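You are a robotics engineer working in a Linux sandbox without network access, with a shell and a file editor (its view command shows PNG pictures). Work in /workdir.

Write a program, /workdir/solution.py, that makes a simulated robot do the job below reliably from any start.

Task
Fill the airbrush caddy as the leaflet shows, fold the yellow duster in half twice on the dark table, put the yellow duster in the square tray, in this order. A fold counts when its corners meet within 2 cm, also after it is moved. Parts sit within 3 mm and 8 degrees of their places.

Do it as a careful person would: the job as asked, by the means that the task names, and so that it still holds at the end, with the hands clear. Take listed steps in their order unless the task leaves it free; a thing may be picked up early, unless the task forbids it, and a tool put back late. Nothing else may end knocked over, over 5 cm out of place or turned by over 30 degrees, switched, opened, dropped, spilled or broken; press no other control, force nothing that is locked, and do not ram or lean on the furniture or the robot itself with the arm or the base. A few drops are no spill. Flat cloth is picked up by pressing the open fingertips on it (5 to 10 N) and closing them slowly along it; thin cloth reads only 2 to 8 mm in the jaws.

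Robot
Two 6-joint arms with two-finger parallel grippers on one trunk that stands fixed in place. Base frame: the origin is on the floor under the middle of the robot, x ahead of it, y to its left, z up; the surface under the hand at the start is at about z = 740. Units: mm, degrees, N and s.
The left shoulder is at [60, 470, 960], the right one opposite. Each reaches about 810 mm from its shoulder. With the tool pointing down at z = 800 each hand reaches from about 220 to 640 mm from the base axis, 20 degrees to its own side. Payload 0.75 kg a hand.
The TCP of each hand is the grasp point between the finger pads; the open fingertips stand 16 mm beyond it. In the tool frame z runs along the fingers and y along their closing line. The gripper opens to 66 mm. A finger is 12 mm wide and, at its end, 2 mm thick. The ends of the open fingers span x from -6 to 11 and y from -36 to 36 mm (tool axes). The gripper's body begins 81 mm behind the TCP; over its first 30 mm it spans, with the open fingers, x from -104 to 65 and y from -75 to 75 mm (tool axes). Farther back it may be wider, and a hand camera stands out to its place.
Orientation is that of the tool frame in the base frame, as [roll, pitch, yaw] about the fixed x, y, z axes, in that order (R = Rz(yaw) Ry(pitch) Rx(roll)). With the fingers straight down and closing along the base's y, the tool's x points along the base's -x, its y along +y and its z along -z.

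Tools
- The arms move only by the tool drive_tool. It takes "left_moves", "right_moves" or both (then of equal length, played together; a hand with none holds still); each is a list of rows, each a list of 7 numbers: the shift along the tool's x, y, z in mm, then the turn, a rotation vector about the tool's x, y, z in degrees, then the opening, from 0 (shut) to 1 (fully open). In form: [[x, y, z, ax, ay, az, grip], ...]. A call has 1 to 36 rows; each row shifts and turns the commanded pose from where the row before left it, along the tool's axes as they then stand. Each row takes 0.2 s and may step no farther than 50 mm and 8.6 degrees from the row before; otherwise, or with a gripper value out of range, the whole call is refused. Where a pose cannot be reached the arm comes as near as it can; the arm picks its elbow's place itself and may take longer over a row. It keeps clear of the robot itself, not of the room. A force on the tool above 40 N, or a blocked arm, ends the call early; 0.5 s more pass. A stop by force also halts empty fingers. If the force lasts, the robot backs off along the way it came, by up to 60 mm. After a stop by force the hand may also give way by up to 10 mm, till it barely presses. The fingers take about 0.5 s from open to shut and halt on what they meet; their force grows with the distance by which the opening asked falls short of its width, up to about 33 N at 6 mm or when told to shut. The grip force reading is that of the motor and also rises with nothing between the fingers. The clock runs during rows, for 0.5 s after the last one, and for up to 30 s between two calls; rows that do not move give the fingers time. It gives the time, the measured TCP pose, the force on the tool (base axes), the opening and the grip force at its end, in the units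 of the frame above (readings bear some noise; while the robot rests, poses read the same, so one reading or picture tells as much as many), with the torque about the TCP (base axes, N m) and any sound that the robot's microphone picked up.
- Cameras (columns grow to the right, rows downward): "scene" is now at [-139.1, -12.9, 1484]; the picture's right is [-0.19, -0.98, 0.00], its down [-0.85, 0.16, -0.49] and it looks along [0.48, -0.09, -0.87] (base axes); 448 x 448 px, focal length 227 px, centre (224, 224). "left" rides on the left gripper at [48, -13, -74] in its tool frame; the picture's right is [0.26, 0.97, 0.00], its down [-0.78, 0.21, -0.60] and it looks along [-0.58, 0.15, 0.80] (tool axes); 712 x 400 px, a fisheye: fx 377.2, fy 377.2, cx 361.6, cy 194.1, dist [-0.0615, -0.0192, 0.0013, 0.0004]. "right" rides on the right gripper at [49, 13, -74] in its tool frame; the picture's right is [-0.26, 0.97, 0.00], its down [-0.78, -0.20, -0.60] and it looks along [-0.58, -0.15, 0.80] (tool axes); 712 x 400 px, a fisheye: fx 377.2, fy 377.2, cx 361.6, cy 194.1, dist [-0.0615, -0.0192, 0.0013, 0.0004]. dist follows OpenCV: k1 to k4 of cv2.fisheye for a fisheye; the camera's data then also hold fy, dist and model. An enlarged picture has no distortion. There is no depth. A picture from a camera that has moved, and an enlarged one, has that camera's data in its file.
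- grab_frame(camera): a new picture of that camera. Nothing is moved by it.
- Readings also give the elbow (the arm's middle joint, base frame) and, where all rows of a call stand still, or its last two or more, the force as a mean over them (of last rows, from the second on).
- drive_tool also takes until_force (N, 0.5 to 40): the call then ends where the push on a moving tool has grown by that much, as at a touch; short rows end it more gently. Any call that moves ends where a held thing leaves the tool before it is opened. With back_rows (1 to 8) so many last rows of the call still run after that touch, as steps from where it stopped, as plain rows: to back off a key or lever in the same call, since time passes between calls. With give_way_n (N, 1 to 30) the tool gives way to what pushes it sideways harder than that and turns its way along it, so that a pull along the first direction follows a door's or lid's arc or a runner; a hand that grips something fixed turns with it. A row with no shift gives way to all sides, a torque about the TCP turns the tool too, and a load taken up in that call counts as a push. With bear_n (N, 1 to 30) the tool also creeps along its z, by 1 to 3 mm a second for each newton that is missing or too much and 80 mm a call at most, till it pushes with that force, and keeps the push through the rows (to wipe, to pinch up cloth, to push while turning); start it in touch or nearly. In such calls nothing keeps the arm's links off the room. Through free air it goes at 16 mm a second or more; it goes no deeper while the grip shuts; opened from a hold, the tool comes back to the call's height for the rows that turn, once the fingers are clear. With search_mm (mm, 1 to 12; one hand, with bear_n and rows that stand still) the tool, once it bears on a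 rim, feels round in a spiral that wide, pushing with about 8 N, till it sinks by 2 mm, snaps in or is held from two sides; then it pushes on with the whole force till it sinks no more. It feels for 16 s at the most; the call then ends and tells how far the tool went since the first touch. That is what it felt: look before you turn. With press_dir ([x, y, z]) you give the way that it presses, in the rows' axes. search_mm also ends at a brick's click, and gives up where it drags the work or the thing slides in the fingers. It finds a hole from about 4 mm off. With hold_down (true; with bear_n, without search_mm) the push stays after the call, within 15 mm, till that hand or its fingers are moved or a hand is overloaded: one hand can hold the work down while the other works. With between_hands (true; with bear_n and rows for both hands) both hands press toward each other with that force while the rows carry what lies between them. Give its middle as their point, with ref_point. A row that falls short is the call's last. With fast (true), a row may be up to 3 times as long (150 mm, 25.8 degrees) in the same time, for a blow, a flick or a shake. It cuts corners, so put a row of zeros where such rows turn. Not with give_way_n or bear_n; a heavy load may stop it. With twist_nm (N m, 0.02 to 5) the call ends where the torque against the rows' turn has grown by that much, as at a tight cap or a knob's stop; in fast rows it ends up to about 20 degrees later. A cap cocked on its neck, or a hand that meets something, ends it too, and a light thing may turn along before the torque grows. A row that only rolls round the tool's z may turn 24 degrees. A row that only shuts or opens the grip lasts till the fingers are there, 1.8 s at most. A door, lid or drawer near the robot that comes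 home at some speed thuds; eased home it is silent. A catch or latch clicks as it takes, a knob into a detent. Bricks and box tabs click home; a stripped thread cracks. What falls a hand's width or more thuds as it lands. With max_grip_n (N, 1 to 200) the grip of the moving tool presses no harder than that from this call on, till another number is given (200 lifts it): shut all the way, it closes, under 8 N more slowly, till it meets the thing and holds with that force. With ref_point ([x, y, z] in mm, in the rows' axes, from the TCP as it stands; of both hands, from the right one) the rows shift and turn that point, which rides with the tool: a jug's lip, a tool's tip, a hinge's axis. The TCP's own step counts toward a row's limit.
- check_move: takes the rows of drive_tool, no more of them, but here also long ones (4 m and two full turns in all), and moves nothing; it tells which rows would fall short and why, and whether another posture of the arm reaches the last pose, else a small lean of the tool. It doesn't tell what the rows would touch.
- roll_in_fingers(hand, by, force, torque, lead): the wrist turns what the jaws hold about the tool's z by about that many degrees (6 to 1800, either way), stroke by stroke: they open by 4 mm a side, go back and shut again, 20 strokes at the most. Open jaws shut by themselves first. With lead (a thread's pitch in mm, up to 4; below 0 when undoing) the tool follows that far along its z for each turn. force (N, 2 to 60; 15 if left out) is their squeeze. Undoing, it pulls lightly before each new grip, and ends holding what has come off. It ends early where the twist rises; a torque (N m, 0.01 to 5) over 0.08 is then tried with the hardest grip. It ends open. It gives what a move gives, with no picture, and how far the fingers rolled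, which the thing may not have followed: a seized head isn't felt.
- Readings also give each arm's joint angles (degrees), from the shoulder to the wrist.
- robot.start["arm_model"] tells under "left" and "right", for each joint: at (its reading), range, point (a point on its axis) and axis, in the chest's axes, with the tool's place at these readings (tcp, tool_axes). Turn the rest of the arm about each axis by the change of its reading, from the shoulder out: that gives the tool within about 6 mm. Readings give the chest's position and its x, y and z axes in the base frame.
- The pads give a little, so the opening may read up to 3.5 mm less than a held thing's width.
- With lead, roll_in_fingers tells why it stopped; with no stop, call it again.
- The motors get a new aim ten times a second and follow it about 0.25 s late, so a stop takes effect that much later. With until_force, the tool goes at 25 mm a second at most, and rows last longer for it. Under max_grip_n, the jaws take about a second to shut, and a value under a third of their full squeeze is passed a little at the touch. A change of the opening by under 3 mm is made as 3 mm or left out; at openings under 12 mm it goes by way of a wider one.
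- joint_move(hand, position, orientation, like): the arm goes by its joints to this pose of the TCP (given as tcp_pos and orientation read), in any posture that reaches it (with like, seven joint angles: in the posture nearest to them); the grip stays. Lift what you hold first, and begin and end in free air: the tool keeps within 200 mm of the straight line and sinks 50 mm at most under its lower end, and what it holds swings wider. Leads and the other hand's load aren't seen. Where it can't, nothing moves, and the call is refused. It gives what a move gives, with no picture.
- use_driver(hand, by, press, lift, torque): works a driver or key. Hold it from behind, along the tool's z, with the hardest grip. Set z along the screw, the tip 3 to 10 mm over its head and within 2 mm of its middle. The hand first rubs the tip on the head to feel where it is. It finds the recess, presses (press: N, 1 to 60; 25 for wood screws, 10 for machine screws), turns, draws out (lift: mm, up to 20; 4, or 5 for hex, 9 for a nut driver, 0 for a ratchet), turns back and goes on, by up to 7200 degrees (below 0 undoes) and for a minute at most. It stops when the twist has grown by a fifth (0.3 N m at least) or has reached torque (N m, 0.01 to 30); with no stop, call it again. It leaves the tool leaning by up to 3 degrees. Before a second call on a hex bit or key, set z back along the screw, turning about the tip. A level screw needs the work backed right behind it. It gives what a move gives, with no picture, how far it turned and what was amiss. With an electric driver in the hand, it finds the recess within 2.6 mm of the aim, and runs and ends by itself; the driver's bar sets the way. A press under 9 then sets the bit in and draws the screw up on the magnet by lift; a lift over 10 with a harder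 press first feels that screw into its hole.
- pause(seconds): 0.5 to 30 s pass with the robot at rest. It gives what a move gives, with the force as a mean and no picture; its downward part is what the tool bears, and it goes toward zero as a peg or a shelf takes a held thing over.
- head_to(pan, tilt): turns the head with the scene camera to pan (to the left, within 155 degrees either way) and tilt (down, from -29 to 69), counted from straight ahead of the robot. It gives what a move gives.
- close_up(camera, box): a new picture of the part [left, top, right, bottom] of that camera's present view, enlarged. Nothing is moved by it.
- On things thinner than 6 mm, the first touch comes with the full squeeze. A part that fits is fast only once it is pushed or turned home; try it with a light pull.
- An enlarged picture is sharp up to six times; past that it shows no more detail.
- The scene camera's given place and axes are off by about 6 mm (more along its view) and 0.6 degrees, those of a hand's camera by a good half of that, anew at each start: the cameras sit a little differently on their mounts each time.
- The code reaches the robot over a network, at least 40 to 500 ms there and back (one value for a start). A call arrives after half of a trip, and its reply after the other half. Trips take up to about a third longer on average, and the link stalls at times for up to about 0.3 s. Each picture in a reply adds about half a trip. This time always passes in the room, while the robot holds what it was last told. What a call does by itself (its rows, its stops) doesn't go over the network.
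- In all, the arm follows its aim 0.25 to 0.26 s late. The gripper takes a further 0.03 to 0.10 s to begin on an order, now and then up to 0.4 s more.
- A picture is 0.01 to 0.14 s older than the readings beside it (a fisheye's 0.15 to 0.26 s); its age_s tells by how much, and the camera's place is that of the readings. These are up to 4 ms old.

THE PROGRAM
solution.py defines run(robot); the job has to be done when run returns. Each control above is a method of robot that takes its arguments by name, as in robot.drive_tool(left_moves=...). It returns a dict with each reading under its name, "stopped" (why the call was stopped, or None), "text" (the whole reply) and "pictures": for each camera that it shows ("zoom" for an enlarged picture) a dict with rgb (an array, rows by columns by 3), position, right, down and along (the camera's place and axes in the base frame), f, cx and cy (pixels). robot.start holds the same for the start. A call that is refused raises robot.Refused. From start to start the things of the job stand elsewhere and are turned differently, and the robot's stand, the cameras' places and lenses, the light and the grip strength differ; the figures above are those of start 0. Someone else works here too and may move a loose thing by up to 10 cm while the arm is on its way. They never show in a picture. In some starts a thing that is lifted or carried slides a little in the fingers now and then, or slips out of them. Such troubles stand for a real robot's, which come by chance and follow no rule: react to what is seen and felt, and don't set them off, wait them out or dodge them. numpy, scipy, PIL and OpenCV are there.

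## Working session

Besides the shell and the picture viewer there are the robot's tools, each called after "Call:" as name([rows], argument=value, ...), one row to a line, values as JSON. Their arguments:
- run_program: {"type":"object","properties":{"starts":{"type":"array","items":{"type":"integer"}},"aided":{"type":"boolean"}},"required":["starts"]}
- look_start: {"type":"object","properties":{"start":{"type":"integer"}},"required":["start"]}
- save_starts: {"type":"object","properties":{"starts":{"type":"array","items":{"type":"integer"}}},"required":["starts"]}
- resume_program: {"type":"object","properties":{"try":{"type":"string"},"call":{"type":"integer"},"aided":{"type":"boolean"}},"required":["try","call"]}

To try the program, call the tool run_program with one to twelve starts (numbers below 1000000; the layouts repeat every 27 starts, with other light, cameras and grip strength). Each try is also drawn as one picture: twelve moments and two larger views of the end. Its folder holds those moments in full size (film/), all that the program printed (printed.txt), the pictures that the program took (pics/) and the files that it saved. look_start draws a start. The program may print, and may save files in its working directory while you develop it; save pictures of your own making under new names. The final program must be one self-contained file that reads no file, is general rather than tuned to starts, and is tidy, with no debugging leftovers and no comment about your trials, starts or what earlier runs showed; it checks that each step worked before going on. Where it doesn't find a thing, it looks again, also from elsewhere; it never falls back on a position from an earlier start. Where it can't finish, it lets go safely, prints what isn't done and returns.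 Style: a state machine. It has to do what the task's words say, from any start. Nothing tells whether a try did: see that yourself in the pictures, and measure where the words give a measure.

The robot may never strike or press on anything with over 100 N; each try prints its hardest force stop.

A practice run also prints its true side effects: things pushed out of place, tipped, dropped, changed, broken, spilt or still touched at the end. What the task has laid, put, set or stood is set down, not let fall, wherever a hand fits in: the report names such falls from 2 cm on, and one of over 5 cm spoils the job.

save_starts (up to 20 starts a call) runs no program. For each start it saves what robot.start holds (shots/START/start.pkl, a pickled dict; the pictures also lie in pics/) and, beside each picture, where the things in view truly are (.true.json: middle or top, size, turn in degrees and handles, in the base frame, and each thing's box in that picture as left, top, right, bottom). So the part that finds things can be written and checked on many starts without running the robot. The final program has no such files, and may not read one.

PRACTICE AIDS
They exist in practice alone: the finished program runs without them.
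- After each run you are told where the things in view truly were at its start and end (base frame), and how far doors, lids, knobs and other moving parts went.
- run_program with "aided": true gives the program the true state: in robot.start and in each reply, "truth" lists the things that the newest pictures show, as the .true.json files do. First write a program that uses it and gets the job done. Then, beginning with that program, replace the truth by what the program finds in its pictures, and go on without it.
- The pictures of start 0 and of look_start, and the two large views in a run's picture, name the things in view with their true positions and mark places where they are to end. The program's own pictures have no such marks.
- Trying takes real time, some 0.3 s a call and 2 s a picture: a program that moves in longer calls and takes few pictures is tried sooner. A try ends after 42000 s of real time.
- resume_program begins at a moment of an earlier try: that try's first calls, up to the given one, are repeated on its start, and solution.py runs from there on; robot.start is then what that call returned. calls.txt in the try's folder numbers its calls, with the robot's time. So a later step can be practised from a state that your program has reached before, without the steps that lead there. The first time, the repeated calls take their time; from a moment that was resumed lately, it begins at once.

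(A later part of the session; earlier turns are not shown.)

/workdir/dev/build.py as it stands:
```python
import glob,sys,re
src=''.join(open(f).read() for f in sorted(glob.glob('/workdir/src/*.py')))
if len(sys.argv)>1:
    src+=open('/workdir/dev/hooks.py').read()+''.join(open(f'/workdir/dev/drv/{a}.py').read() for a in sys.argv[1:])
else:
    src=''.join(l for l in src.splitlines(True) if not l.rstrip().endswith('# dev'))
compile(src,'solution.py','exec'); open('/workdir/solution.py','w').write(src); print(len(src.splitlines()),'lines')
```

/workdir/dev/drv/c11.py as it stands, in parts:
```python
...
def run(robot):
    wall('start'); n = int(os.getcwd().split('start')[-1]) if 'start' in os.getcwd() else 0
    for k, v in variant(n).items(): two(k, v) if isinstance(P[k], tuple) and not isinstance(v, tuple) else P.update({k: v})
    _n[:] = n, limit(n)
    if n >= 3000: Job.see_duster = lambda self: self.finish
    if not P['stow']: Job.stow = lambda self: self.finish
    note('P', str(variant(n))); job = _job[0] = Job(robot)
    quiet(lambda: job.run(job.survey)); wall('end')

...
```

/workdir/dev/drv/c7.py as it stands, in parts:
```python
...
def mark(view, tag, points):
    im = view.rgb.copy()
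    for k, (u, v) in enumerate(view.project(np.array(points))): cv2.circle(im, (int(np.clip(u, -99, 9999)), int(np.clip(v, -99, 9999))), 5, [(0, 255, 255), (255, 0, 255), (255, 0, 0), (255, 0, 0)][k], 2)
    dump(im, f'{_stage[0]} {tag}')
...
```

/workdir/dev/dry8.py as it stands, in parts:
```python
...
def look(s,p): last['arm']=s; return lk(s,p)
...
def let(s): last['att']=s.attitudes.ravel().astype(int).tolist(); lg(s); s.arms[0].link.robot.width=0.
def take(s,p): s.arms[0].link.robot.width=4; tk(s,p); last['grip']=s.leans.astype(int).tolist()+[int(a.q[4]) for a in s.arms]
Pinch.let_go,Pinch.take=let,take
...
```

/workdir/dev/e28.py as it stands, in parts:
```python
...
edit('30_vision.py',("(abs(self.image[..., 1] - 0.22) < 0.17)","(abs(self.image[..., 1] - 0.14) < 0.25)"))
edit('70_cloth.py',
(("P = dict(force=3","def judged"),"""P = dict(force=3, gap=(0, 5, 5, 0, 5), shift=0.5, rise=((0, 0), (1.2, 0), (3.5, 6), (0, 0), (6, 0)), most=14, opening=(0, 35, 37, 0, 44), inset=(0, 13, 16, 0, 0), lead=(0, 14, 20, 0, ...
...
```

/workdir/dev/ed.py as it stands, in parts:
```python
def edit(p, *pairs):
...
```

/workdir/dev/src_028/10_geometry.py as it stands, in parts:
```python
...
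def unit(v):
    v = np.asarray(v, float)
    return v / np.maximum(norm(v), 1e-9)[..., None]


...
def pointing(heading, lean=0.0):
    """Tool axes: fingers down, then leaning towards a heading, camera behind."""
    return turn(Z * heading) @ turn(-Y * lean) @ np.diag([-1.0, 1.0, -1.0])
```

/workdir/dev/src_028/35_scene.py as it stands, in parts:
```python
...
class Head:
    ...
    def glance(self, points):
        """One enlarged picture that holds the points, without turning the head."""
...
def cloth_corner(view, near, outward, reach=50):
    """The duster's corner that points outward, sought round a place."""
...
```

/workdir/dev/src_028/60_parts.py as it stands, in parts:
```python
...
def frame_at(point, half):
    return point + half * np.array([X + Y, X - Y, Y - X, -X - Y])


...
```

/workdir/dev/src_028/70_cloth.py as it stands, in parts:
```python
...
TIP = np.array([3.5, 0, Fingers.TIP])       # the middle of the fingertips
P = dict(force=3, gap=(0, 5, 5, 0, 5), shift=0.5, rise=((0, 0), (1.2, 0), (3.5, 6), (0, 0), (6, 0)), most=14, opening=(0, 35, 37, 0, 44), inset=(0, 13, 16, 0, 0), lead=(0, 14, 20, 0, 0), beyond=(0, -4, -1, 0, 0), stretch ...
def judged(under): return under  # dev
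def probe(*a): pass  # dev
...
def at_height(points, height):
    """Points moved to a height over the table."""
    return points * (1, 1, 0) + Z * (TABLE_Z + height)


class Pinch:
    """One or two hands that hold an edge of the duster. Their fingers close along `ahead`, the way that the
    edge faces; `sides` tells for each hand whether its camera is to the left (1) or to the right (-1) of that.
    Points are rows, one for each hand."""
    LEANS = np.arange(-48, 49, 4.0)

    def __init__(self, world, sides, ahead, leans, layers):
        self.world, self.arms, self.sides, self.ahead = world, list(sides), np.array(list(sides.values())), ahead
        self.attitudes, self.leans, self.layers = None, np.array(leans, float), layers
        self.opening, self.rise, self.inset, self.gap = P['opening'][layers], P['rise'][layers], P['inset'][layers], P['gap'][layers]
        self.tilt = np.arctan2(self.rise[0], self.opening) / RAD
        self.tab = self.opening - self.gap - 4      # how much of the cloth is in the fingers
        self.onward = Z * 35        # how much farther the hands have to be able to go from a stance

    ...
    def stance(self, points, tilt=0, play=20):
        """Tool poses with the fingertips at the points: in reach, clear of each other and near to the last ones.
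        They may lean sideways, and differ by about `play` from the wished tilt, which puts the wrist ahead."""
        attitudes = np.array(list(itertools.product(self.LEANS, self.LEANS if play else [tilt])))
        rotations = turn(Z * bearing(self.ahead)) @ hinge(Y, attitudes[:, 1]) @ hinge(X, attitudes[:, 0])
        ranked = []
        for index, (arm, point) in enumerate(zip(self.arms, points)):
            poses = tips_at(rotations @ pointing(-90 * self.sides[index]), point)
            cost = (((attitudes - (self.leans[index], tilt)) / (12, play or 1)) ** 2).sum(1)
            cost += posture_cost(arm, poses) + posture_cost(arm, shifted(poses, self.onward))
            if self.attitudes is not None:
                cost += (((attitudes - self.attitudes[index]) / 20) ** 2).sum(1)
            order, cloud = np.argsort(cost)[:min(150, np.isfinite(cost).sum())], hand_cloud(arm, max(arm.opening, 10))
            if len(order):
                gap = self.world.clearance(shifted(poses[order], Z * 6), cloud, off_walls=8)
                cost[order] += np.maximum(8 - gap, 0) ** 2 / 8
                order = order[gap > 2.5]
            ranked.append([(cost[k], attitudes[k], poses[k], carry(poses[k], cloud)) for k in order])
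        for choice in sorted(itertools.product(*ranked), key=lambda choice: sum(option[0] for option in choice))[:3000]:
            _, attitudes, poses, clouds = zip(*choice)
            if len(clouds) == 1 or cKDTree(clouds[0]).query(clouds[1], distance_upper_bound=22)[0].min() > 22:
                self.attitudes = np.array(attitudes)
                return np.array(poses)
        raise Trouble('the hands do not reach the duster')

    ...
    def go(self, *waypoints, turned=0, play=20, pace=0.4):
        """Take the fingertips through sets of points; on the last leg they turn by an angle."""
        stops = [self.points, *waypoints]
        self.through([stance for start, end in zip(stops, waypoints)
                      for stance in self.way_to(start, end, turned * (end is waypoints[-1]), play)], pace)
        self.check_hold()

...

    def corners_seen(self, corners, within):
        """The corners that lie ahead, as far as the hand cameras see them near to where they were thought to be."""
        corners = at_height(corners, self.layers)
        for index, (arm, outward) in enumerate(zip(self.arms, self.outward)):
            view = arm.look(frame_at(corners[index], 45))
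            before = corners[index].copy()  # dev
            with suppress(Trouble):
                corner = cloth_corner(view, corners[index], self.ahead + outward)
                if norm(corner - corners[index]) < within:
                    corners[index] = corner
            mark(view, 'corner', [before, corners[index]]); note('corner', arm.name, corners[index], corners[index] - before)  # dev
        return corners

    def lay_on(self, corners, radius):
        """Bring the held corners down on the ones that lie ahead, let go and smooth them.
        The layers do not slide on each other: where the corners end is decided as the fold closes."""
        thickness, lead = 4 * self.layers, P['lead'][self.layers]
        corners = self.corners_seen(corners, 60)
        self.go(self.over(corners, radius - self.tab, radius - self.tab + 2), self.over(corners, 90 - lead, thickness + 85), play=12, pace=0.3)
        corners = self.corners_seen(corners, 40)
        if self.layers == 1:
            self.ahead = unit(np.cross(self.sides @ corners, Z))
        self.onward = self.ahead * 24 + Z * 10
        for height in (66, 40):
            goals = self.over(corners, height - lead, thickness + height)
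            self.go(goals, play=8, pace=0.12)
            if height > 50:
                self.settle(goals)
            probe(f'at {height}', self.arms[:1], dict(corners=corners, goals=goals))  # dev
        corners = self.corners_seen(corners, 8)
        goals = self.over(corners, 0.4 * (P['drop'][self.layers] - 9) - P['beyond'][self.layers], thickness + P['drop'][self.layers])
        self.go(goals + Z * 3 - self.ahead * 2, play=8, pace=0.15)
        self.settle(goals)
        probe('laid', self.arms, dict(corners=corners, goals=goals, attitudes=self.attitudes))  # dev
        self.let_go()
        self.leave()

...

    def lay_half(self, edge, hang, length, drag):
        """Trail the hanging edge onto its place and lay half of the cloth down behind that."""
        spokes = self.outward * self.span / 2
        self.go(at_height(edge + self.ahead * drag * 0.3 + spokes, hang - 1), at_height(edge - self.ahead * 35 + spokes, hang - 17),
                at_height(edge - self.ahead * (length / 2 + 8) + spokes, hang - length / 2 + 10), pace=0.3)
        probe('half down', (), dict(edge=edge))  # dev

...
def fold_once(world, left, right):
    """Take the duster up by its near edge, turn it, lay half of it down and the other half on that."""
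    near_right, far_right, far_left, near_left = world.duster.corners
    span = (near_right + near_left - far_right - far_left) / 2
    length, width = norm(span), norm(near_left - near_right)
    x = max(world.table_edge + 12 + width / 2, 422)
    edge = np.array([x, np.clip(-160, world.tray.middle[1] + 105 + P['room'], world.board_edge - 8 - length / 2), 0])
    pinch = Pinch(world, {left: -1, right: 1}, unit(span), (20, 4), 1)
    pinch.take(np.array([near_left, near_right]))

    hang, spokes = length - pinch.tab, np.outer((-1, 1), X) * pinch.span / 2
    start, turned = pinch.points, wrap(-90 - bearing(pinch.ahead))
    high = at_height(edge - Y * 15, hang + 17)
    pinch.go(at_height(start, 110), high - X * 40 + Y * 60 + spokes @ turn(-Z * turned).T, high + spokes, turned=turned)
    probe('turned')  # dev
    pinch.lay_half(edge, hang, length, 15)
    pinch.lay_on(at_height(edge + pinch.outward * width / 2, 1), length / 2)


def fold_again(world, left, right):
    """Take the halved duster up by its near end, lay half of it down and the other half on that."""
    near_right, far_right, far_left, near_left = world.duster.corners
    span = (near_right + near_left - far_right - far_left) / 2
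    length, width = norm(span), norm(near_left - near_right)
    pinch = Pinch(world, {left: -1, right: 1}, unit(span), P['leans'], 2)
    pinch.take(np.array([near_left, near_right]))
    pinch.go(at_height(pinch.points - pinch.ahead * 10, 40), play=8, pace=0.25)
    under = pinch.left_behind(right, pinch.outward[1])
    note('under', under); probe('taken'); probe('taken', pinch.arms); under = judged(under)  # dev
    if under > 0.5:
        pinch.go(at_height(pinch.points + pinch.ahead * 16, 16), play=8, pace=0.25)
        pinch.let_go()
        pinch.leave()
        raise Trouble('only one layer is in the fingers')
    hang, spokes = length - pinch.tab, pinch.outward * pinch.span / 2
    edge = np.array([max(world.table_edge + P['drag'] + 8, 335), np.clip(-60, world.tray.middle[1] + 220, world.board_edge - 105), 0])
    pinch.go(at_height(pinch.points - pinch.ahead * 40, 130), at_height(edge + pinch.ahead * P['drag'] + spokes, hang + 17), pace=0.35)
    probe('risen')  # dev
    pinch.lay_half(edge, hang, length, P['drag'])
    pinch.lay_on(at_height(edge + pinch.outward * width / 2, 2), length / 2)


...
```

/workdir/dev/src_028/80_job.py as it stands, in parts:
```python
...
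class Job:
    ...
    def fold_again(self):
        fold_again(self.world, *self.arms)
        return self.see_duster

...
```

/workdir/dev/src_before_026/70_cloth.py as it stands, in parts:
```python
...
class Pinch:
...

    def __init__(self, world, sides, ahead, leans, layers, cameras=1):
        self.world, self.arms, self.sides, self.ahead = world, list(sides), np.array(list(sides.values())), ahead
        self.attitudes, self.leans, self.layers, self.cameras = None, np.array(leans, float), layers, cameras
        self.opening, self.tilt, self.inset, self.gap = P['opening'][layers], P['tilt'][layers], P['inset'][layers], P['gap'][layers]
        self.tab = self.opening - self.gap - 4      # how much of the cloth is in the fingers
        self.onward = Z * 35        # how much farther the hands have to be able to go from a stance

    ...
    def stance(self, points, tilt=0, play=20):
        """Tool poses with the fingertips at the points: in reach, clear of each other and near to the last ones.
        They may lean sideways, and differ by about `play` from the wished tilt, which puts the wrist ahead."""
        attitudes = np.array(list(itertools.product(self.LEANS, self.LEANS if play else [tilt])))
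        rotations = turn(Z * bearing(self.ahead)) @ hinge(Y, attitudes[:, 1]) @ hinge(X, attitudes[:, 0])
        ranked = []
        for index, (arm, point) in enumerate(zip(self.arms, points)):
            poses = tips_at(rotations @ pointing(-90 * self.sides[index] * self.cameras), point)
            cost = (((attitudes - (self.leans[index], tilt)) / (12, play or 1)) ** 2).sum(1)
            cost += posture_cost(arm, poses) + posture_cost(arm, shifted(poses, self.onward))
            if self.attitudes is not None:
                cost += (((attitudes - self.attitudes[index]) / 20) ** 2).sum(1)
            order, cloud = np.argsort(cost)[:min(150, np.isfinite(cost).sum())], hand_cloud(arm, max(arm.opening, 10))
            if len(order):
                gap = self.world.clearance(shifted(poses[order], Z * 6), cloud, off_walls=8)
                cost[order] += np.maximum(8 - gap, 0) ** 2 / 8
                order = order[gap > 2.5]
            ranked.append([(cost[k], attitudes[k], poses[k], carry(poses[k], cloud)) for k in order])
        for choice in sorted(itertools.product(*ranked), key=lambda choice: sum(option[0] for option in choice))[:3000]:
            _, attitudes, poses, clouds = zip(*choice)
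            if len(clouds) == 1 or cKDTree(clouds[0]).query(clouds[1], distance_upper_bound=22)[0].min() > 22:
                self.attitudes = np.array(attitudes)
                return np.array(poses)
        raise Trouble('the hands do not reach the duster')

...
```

```bash
cd /workdir/dev; cat > e1.py <<'E'
from ed import edit
edit('70_cloth.py',
("P = dict(force=3, gap=(0, 5, 5, 0, 5), shift=0.5,", "P = dict(force=3, gap=(0, 5, 5, 0, 5), facing=-1, shift=2.5, tab=(0, 26, 21, 0, 35), hang=(0, 238, 243, 0, 0),"),
("opening=(0, 35, 37, 0, 44), inset=(0, 13, 16, 0, 0), lead=(0, 14, 20, 0, 0), beyond=(0, -4, -1, 0, 0), stretch=4, drop=(0, 12, 12, 0, 0), rows=3, room=36, tow=42, leans=(40, -4), drag=40,",
 "opening=(0, 35, 44, 0, 44), inset=(0, 13, 16, 0, 0), lead=(0, 18, 20, 0, 0), beyond=(0, 5, 4, 0, 0), stretch=4, drop=(0, 20, 20, 0, 0), rows=3, room=36, tow=42, leans=(32, -4), drag=55,"),
("""    edge faces; `sides` tells for each hand whether its camera is to the left (1) or to the right (-1) of that.
""","""    edge faces; `sides` tells for each hand whether it is to the left (1) or to the right (-1) of that, and
    `cameras` whether the cameras are on the outer (1) or the inner side (-1) of the hands.
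"""),
("def __init__(self, world, sides, ahead, leans, layers):","def __init__(self, world, sides, ahead, leans, layers, cameras=1):"),
("self.attitudes, self.leans, self.layers = None, np.array(leans, float), layers","self.attitudes, self.leans, self.layers, self.cameras = None, np.array(leans, float), layers, cameras"),
("self.tab = self.opening - self.gap - 4      # how much of the cloth is in the fingers","self.tab = P['tab'][layers]      # how far the edge falls ahead of the fingers when they open"),
("pointing(-90 * self.sides[index])","pointing(-90 * self.sides[index] * self.cameras)"),
("""    def corners_seen(self, corners, within):
        \"\"\"The corners that lie ahead, as far as the hand cameras see them near to where they were thought to be.\"\"\"
        corners = at_height(corners, self.layers)
        for index, (arm, outward) in enumerate(zip(self.arms, self.outward)):
            view = arm.look(frame_at(corners[index], 45))
""","""    def corners_seen(self, corners, within, view=None):
        \"\"\"The corners that lie ahead, as far as a view or the hand cameras show them near to where they were thought to be.\"\"\"
        corners = at_height(corners, 2 * self.layers - 1)
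        for index, (arm, outward) in enumerate(zip(self.arms, self.outward)):
            seen = view or arm.look(frame_at(corners[index], 45))
"""),
("corner = cloth_corner(view, corners[index], self.ahead + outward)","corner = cloth_corner(seen, corners[index], self.ahead + outward)"),
("mark(view, 'corner', [before, corners[index]])","mark(seen, 'corner', [before, corners[index]])"),
("def lay_on(self, corners, radius):","def lay_on(self, corners, radius, view=None):"),
("corners = self.corners_seen(corners, 60)","corners = self.corners_seen(corners, 60, view)"),
("""        corners = self.corners_seen(corners, 40)
        if self.layers == 1:
            self.ahead = unit(np.cross(self.sides @ corners, Z))
""","""        corners = self.corners_seen(corners, 15 if view else 40)
        if self.layers == 1:
            self.ahead = unit(np.cross(self.sides @ corners, Z))
"""),
(("    def lay_half(self","        probe('half down'"),'''    def lay_half(self, edge, length, drag):
        """Trail the hanging edge for some way to its place, and lay half of the cloth down behind that."""
        spokes, hang = self.outward * self.span / 2, P['hang'][self.layers]
        way = [(drag - 20, hang), (drag - 60, hang - 22), (-72, hang - 32), (-length / 2 - 8, hang - length / 2 + 6)]
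        self.go(*[at_height(edge + self.ahead * ahead + spokes, height) for ahead, height in way], pace=0.3)
'''),
("    hang, spokes = length - pinch.tab, np.outer((-1, 1), X) * pinch.span / 2","    spokes = np.outer((-1, 1), X) * pinch.span / 2"),
("high = at_height(edge - Y * 15, hang + 17)","high = at_height(edge - Y * 15, length)"),
("pinch.lay_half(edge, hang, length, 15)","pinch.lay_half(edge, length, 15)"),
("def fold_again(world, left, right):","def fold_again(world, head, left, right):"),
("P['leans'], 2)","P['leans'], 2, P['facing'])"),
("    hang, spokes = length - pinch.tab, pinch.outward * pinch.span / 2\n","    spokes = pinch.outward * pinch.span / 2\n"),
("spokes, hang + 17), pace=0.35)","spokes, length + 15), pace=0.35)"),
("""    pinch.lay_half(edge, hang, length, P['drag'])
    pinch.lay_on(at_height(edge + pinch.outward * width / 2, 2), length / 2)""","""    pinch.lay_half(edge, length, P['drag'])
    pinch.lay_on(edge + pinch.outward * width / 2, length / 2, head.glance(frame_at(at_height(edge, 0), 120)))"""),
)
edit('80_job.py',("fold_again(self.world, *self.arms)","fold_again(self.world, self.head, *self.arms)"))
E
python e1.py; cd ..; python dev/build.py util c11 v; cd dev
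sed -i "s/\[int(a.q\[4\]) for a in s.arms\]/[a.q[3:].astype(int).tolist() for a in s.arms]/" dry8.py
sed -n 1,30p fake.py | cut -c1-200; time python dry8.py "G['judged']=lambda u:0" 0,5,6,8 2>&1 | cut -c1-420
```

```text
2872 lines
import pickle,json,sys,os,time
os.environ.setdefault('OPENBLAS_NUM_THREADS','1')
os.makedirs('/tmp/fake',exist_ok=True); os.chdir('/tmp/fake'); open('notes.txt','w')
G={}; exec(compile(open('/workdir/solution.py').read(),'/workdir/solution.py','exec'),G); globals().update(G)
class Fake:
    class Refused(Exception): pass
    def __init__(s,run):
        n=int(run.split('start')[1])%27; s.tiles=pickle.load(open(f'/workdir/dev/cache/{run}.pkl','rb'))[0]; s.k=-1
        s.start=pickle.load(open(f'/workdir/shots/{n}/start.pkl','rb')); s.r={k:v for k,v in s.start.items() if k!='pictures'}; s.aim={}; s.t=0; s.width=10; s.pics=0
        s.truth=[t for c in('scene','left','right') for t in json.load(open(f'/workdir/shots/{n}/pics/000_{c}.true.json'))['things']]
    def put(s,h,T):
        c=Chain(1 if h=='left' else -1); s.aim[h]=T; q=c.joints(T); assert abs(c.forward(q)-T).max()<8,('reach',q)
        old=np.delete(s.r[h+'_joint angles'],2); w=np.array([.3,.7,.5,.25,.15,.35]); b=np.array([0,1.2,.5,0,0,0])
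        s.r[h+'_joint angles']=np.insert(np.clip(old,q+b-w,q+b+w),2,0)
    def rep(s,**k): return dict(s.r,stopped=None,text='',time_s=s.t,truth=s.truth,**k)
    def joint_move(s,hand,position,orientation,like=None): s.t+=2; s.put(hand,pose(Rotation.from_euler('xyz',orientation,degrees=True).as_matrix(),position)); return s.rep()
    def head_to(s,**k): return s.rep()
    def grab_frame(s,camera): return s.rep(pictures=s.start['pictures'])
    def close_up(s,camera,box):
        if camera=='scene': s.k+=1; return s.rep(pictures={'zoom':s.tiles[s.k%6]})
        s.pics+=1; s.t+=.5; return s.rep(pictures={'zoom':dict(s.start['pictures'][camera],rgb=np.zeros((712,712,3),'u1'),cx=356,cy=356)})
    def drive_tool(s,**k):
        for h in('left','right'):
            rows=k.get(h+'_moves',[]); assert len(rows)<=36
            for r in rows:
                assert norm(r[:3])<=50 and norm(r[3:6])<=8.6
                s.put(h,s.aim[h]@pose(turn(r[3:6]),r[:3])); s.r[h+'_opening']=r[6]*66 or s.width
        s.t+=.2*max(len(k.get(h+'_moves',[])) for h in('left','right'))+.8
        return s.rep()
real=G['_search']
0 (422, -174) [20,4,[12,42,-39],[-7,34,-43]][20,-20,4,0] v[75,80,-63,32,-54,38,-23,49] | [32,-4,[32,18,117],[-18,28,160]][32,0,-4,0] v[101,102,233,139,207,133,198,144] | [0,[5,69,-50]][0,0] vNone 240 9
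5 (522, -24) [16,4,[16,41,-60],[-4,57,-40]][24,-24,20,4] v[76,80,-58,50,-55,63,-33,69] | [32,-4,[27,20,114],[-13,33,147]][32,0,-4,0] v[101,101,237,169,210,133,198,144] | [24,[26,64,-64]][20,0] vNone 244 9
6 (422, -24) [16,4,[17,30,-54],[-5,48,-30]][20,-16,4,0] v[77,80,-52,32,-44,38,-16,49] | [32,-4,[34,18,115],[-18,29,160]][32,0,-4,0] v[101,102,218,139,208,133,198,144] | [4,[8,73,-47]][4,0] vNone 240 9
8 (522, 26) [16,4,[19,38,-68],[-4,64,-37]][20,-12,28,8] v[76,79,-58,50,-44,65,-12,80] | [32,-4,[42,19,97],[-13,39,150]][32,0,-4,0] v[101,98,227,189,207,151,198,145] | [36,[40,57,-72]][28,0] vNone 242 9
real	0m37.709s
user	0m36.221s
sys	0m1.009s
```

```bash
cd /workdir/dev; ls ../runs/028_start1971/ov | tail -22 | tr '\n' ' '; tail -25 ../runs/028_start1971/notes.txt | cut -c1-200; python - <<'E'
import glob,cv2,numpy as np
fs=sorted(glob.glob('/workdir/runs/028_start1971/ov/*.jpg'))[-6:]
cv2.imwrite('a.png',np.hstack([cv2.resize(cv2.imread(f),(330,330)) for f in fs]))
E
```

```text
051_018.jpg 056_019.jpg 065_020.jpg 066_021_c_flat.jpg 068_022.jpg 069_023.jpg 071_024.jpg 074_025.jpg 076_026.jpg 078_027.jpg 080_028.jpg 082_029.jpg 085_030.jpg 087_031.jpg 103_032.jpg 104_033_c_flat.jpg 120_034.jpg 121_035_c_flat.jpg 137_036.jpg 138_037_c_flat.jpg 154_038.jpg 155_039_c_flat.jpg [120 289s] cloth flat [ 294.64 -298.35  555.35 -305.36  560.37  -47.66  299.66  -38.64] [269.24 267.04] 66731.0 True tray [ 422.37 -441.15  751.04]
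[120 289s] TRUTH flat [[555, -310, 741], [559, -50, 741], [296, -43, 741], [292, -303, 741]] 1.0 742.0 pairs 263.09 263.09 all 371.98
[120 289s] WALL flat 05:27:24
[121 289s] STATE fold_once
[124 304s] TROUBLE fold_once the duster's corner is not seen
[124 304s] STATE free_duster
[128 313s] STATE see_duster
[137 325s] tray match 1.0 [ 422. -440.  740.]
[137 325s]   search tray [ 0.36 -1.16  0.03 -0.02  0.02 -0.01] 0.93 120
[137 325s] cloth flat [ 294.64 -298.35  556.35 -305.36  560.37  -47.66  299.66  -38.64] [269.26 267.07] 66756.5 True tray [ 422.37 -441.16  751.03]
[137 325s] TRUTH flat [[555, -310, 741], [559, -50, 741], [296, -43, 741], [292, -303, 741]] 1.0 742.0 pairs 263.09 263.09 all 371.98
[137 325s] WALL flat 05:28:59
[138 325s] STATE fold_once
[141 340s] TROUBLE fold_once the duster's corner is not seen
[141 340s] STATE free_duster
[145 349s] STATE see_duster
[154 360s] tray match 1.0 [ 422. -440.  740.]
[154 360s]   search tray [ 0.36 -1.16  0.04 -0.02  0.02 -0.01] 0.93 120
[154 360s] cloth flat [ 294.64 -298.35  555.35 -305.36  560.37  -47.66  299.66  -38.64] [269.26 267.05] 66739.0 True tray [ 422.37 -441.16  751.04]
[154 360s] TRUTH flat [[555, -310, 741], [559, -50, 741], [296, -43, 741], [292, -303, 741]] 1.0 742.0 pairs 263.09 263.09 all 371.98
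[154 360s] WALL flat 05:30:31
[155 360s] STATE fold_once
[158 376s] TROUBLE fold_once the duster's corner is not seen
[158 376s] STATE finish
[160 388s] WALL end 05:31:32
```

View /workdir/dev/a.png

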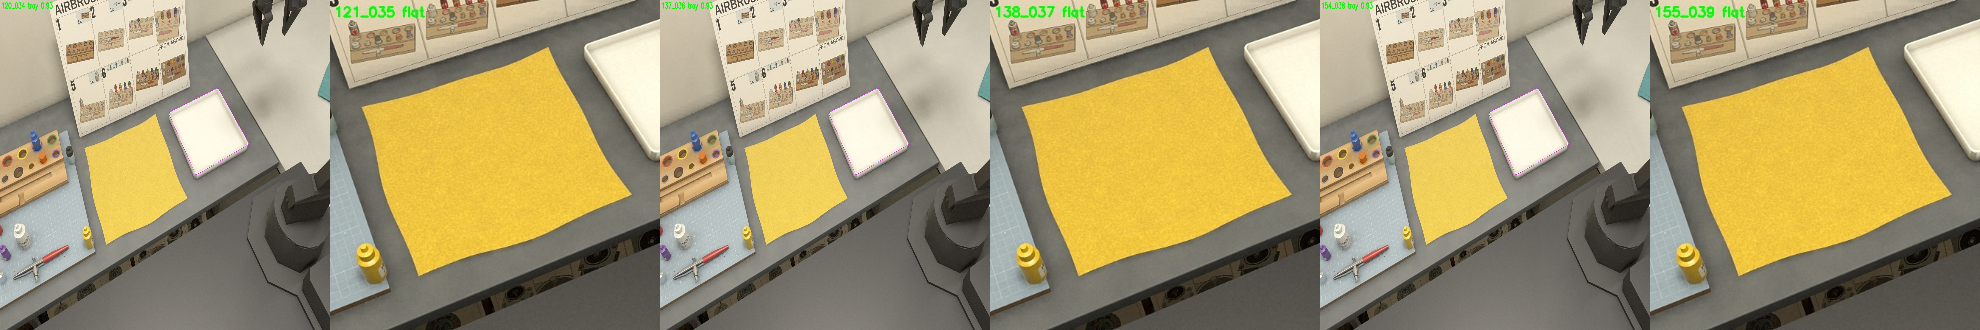

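```bash
cd /workdir/dev; cat > drv/v.py <<'E'
LIMIT = 0
def variant(n):
    g = n // 27
    return dict(stretch=[4, 9][g % 2], lead=(0, [18, 24][g // 2 % 2], [20, 28][g // 2 % 2], 0, 0))
def limit(n): return 58 if 3000 <= n < 4000 else 0
E
sed -i 's/if n >= 3000: Job.see_duster/if 3000 <= n < 4000: Job.see_duster/' drv/c11.py; cd ..; python dev/build.py util c11 v; python -c "
print([ (84+i)*27+l for i,l in enumerate([21,11,26,5,7,8,12,16,10,19,25,18])])"
```

```text
2872 lines
[2289, 2306, 2348, 2354, 2383, 2411, 2442, 2473, 2494, 2530, 2563, 2583]
```

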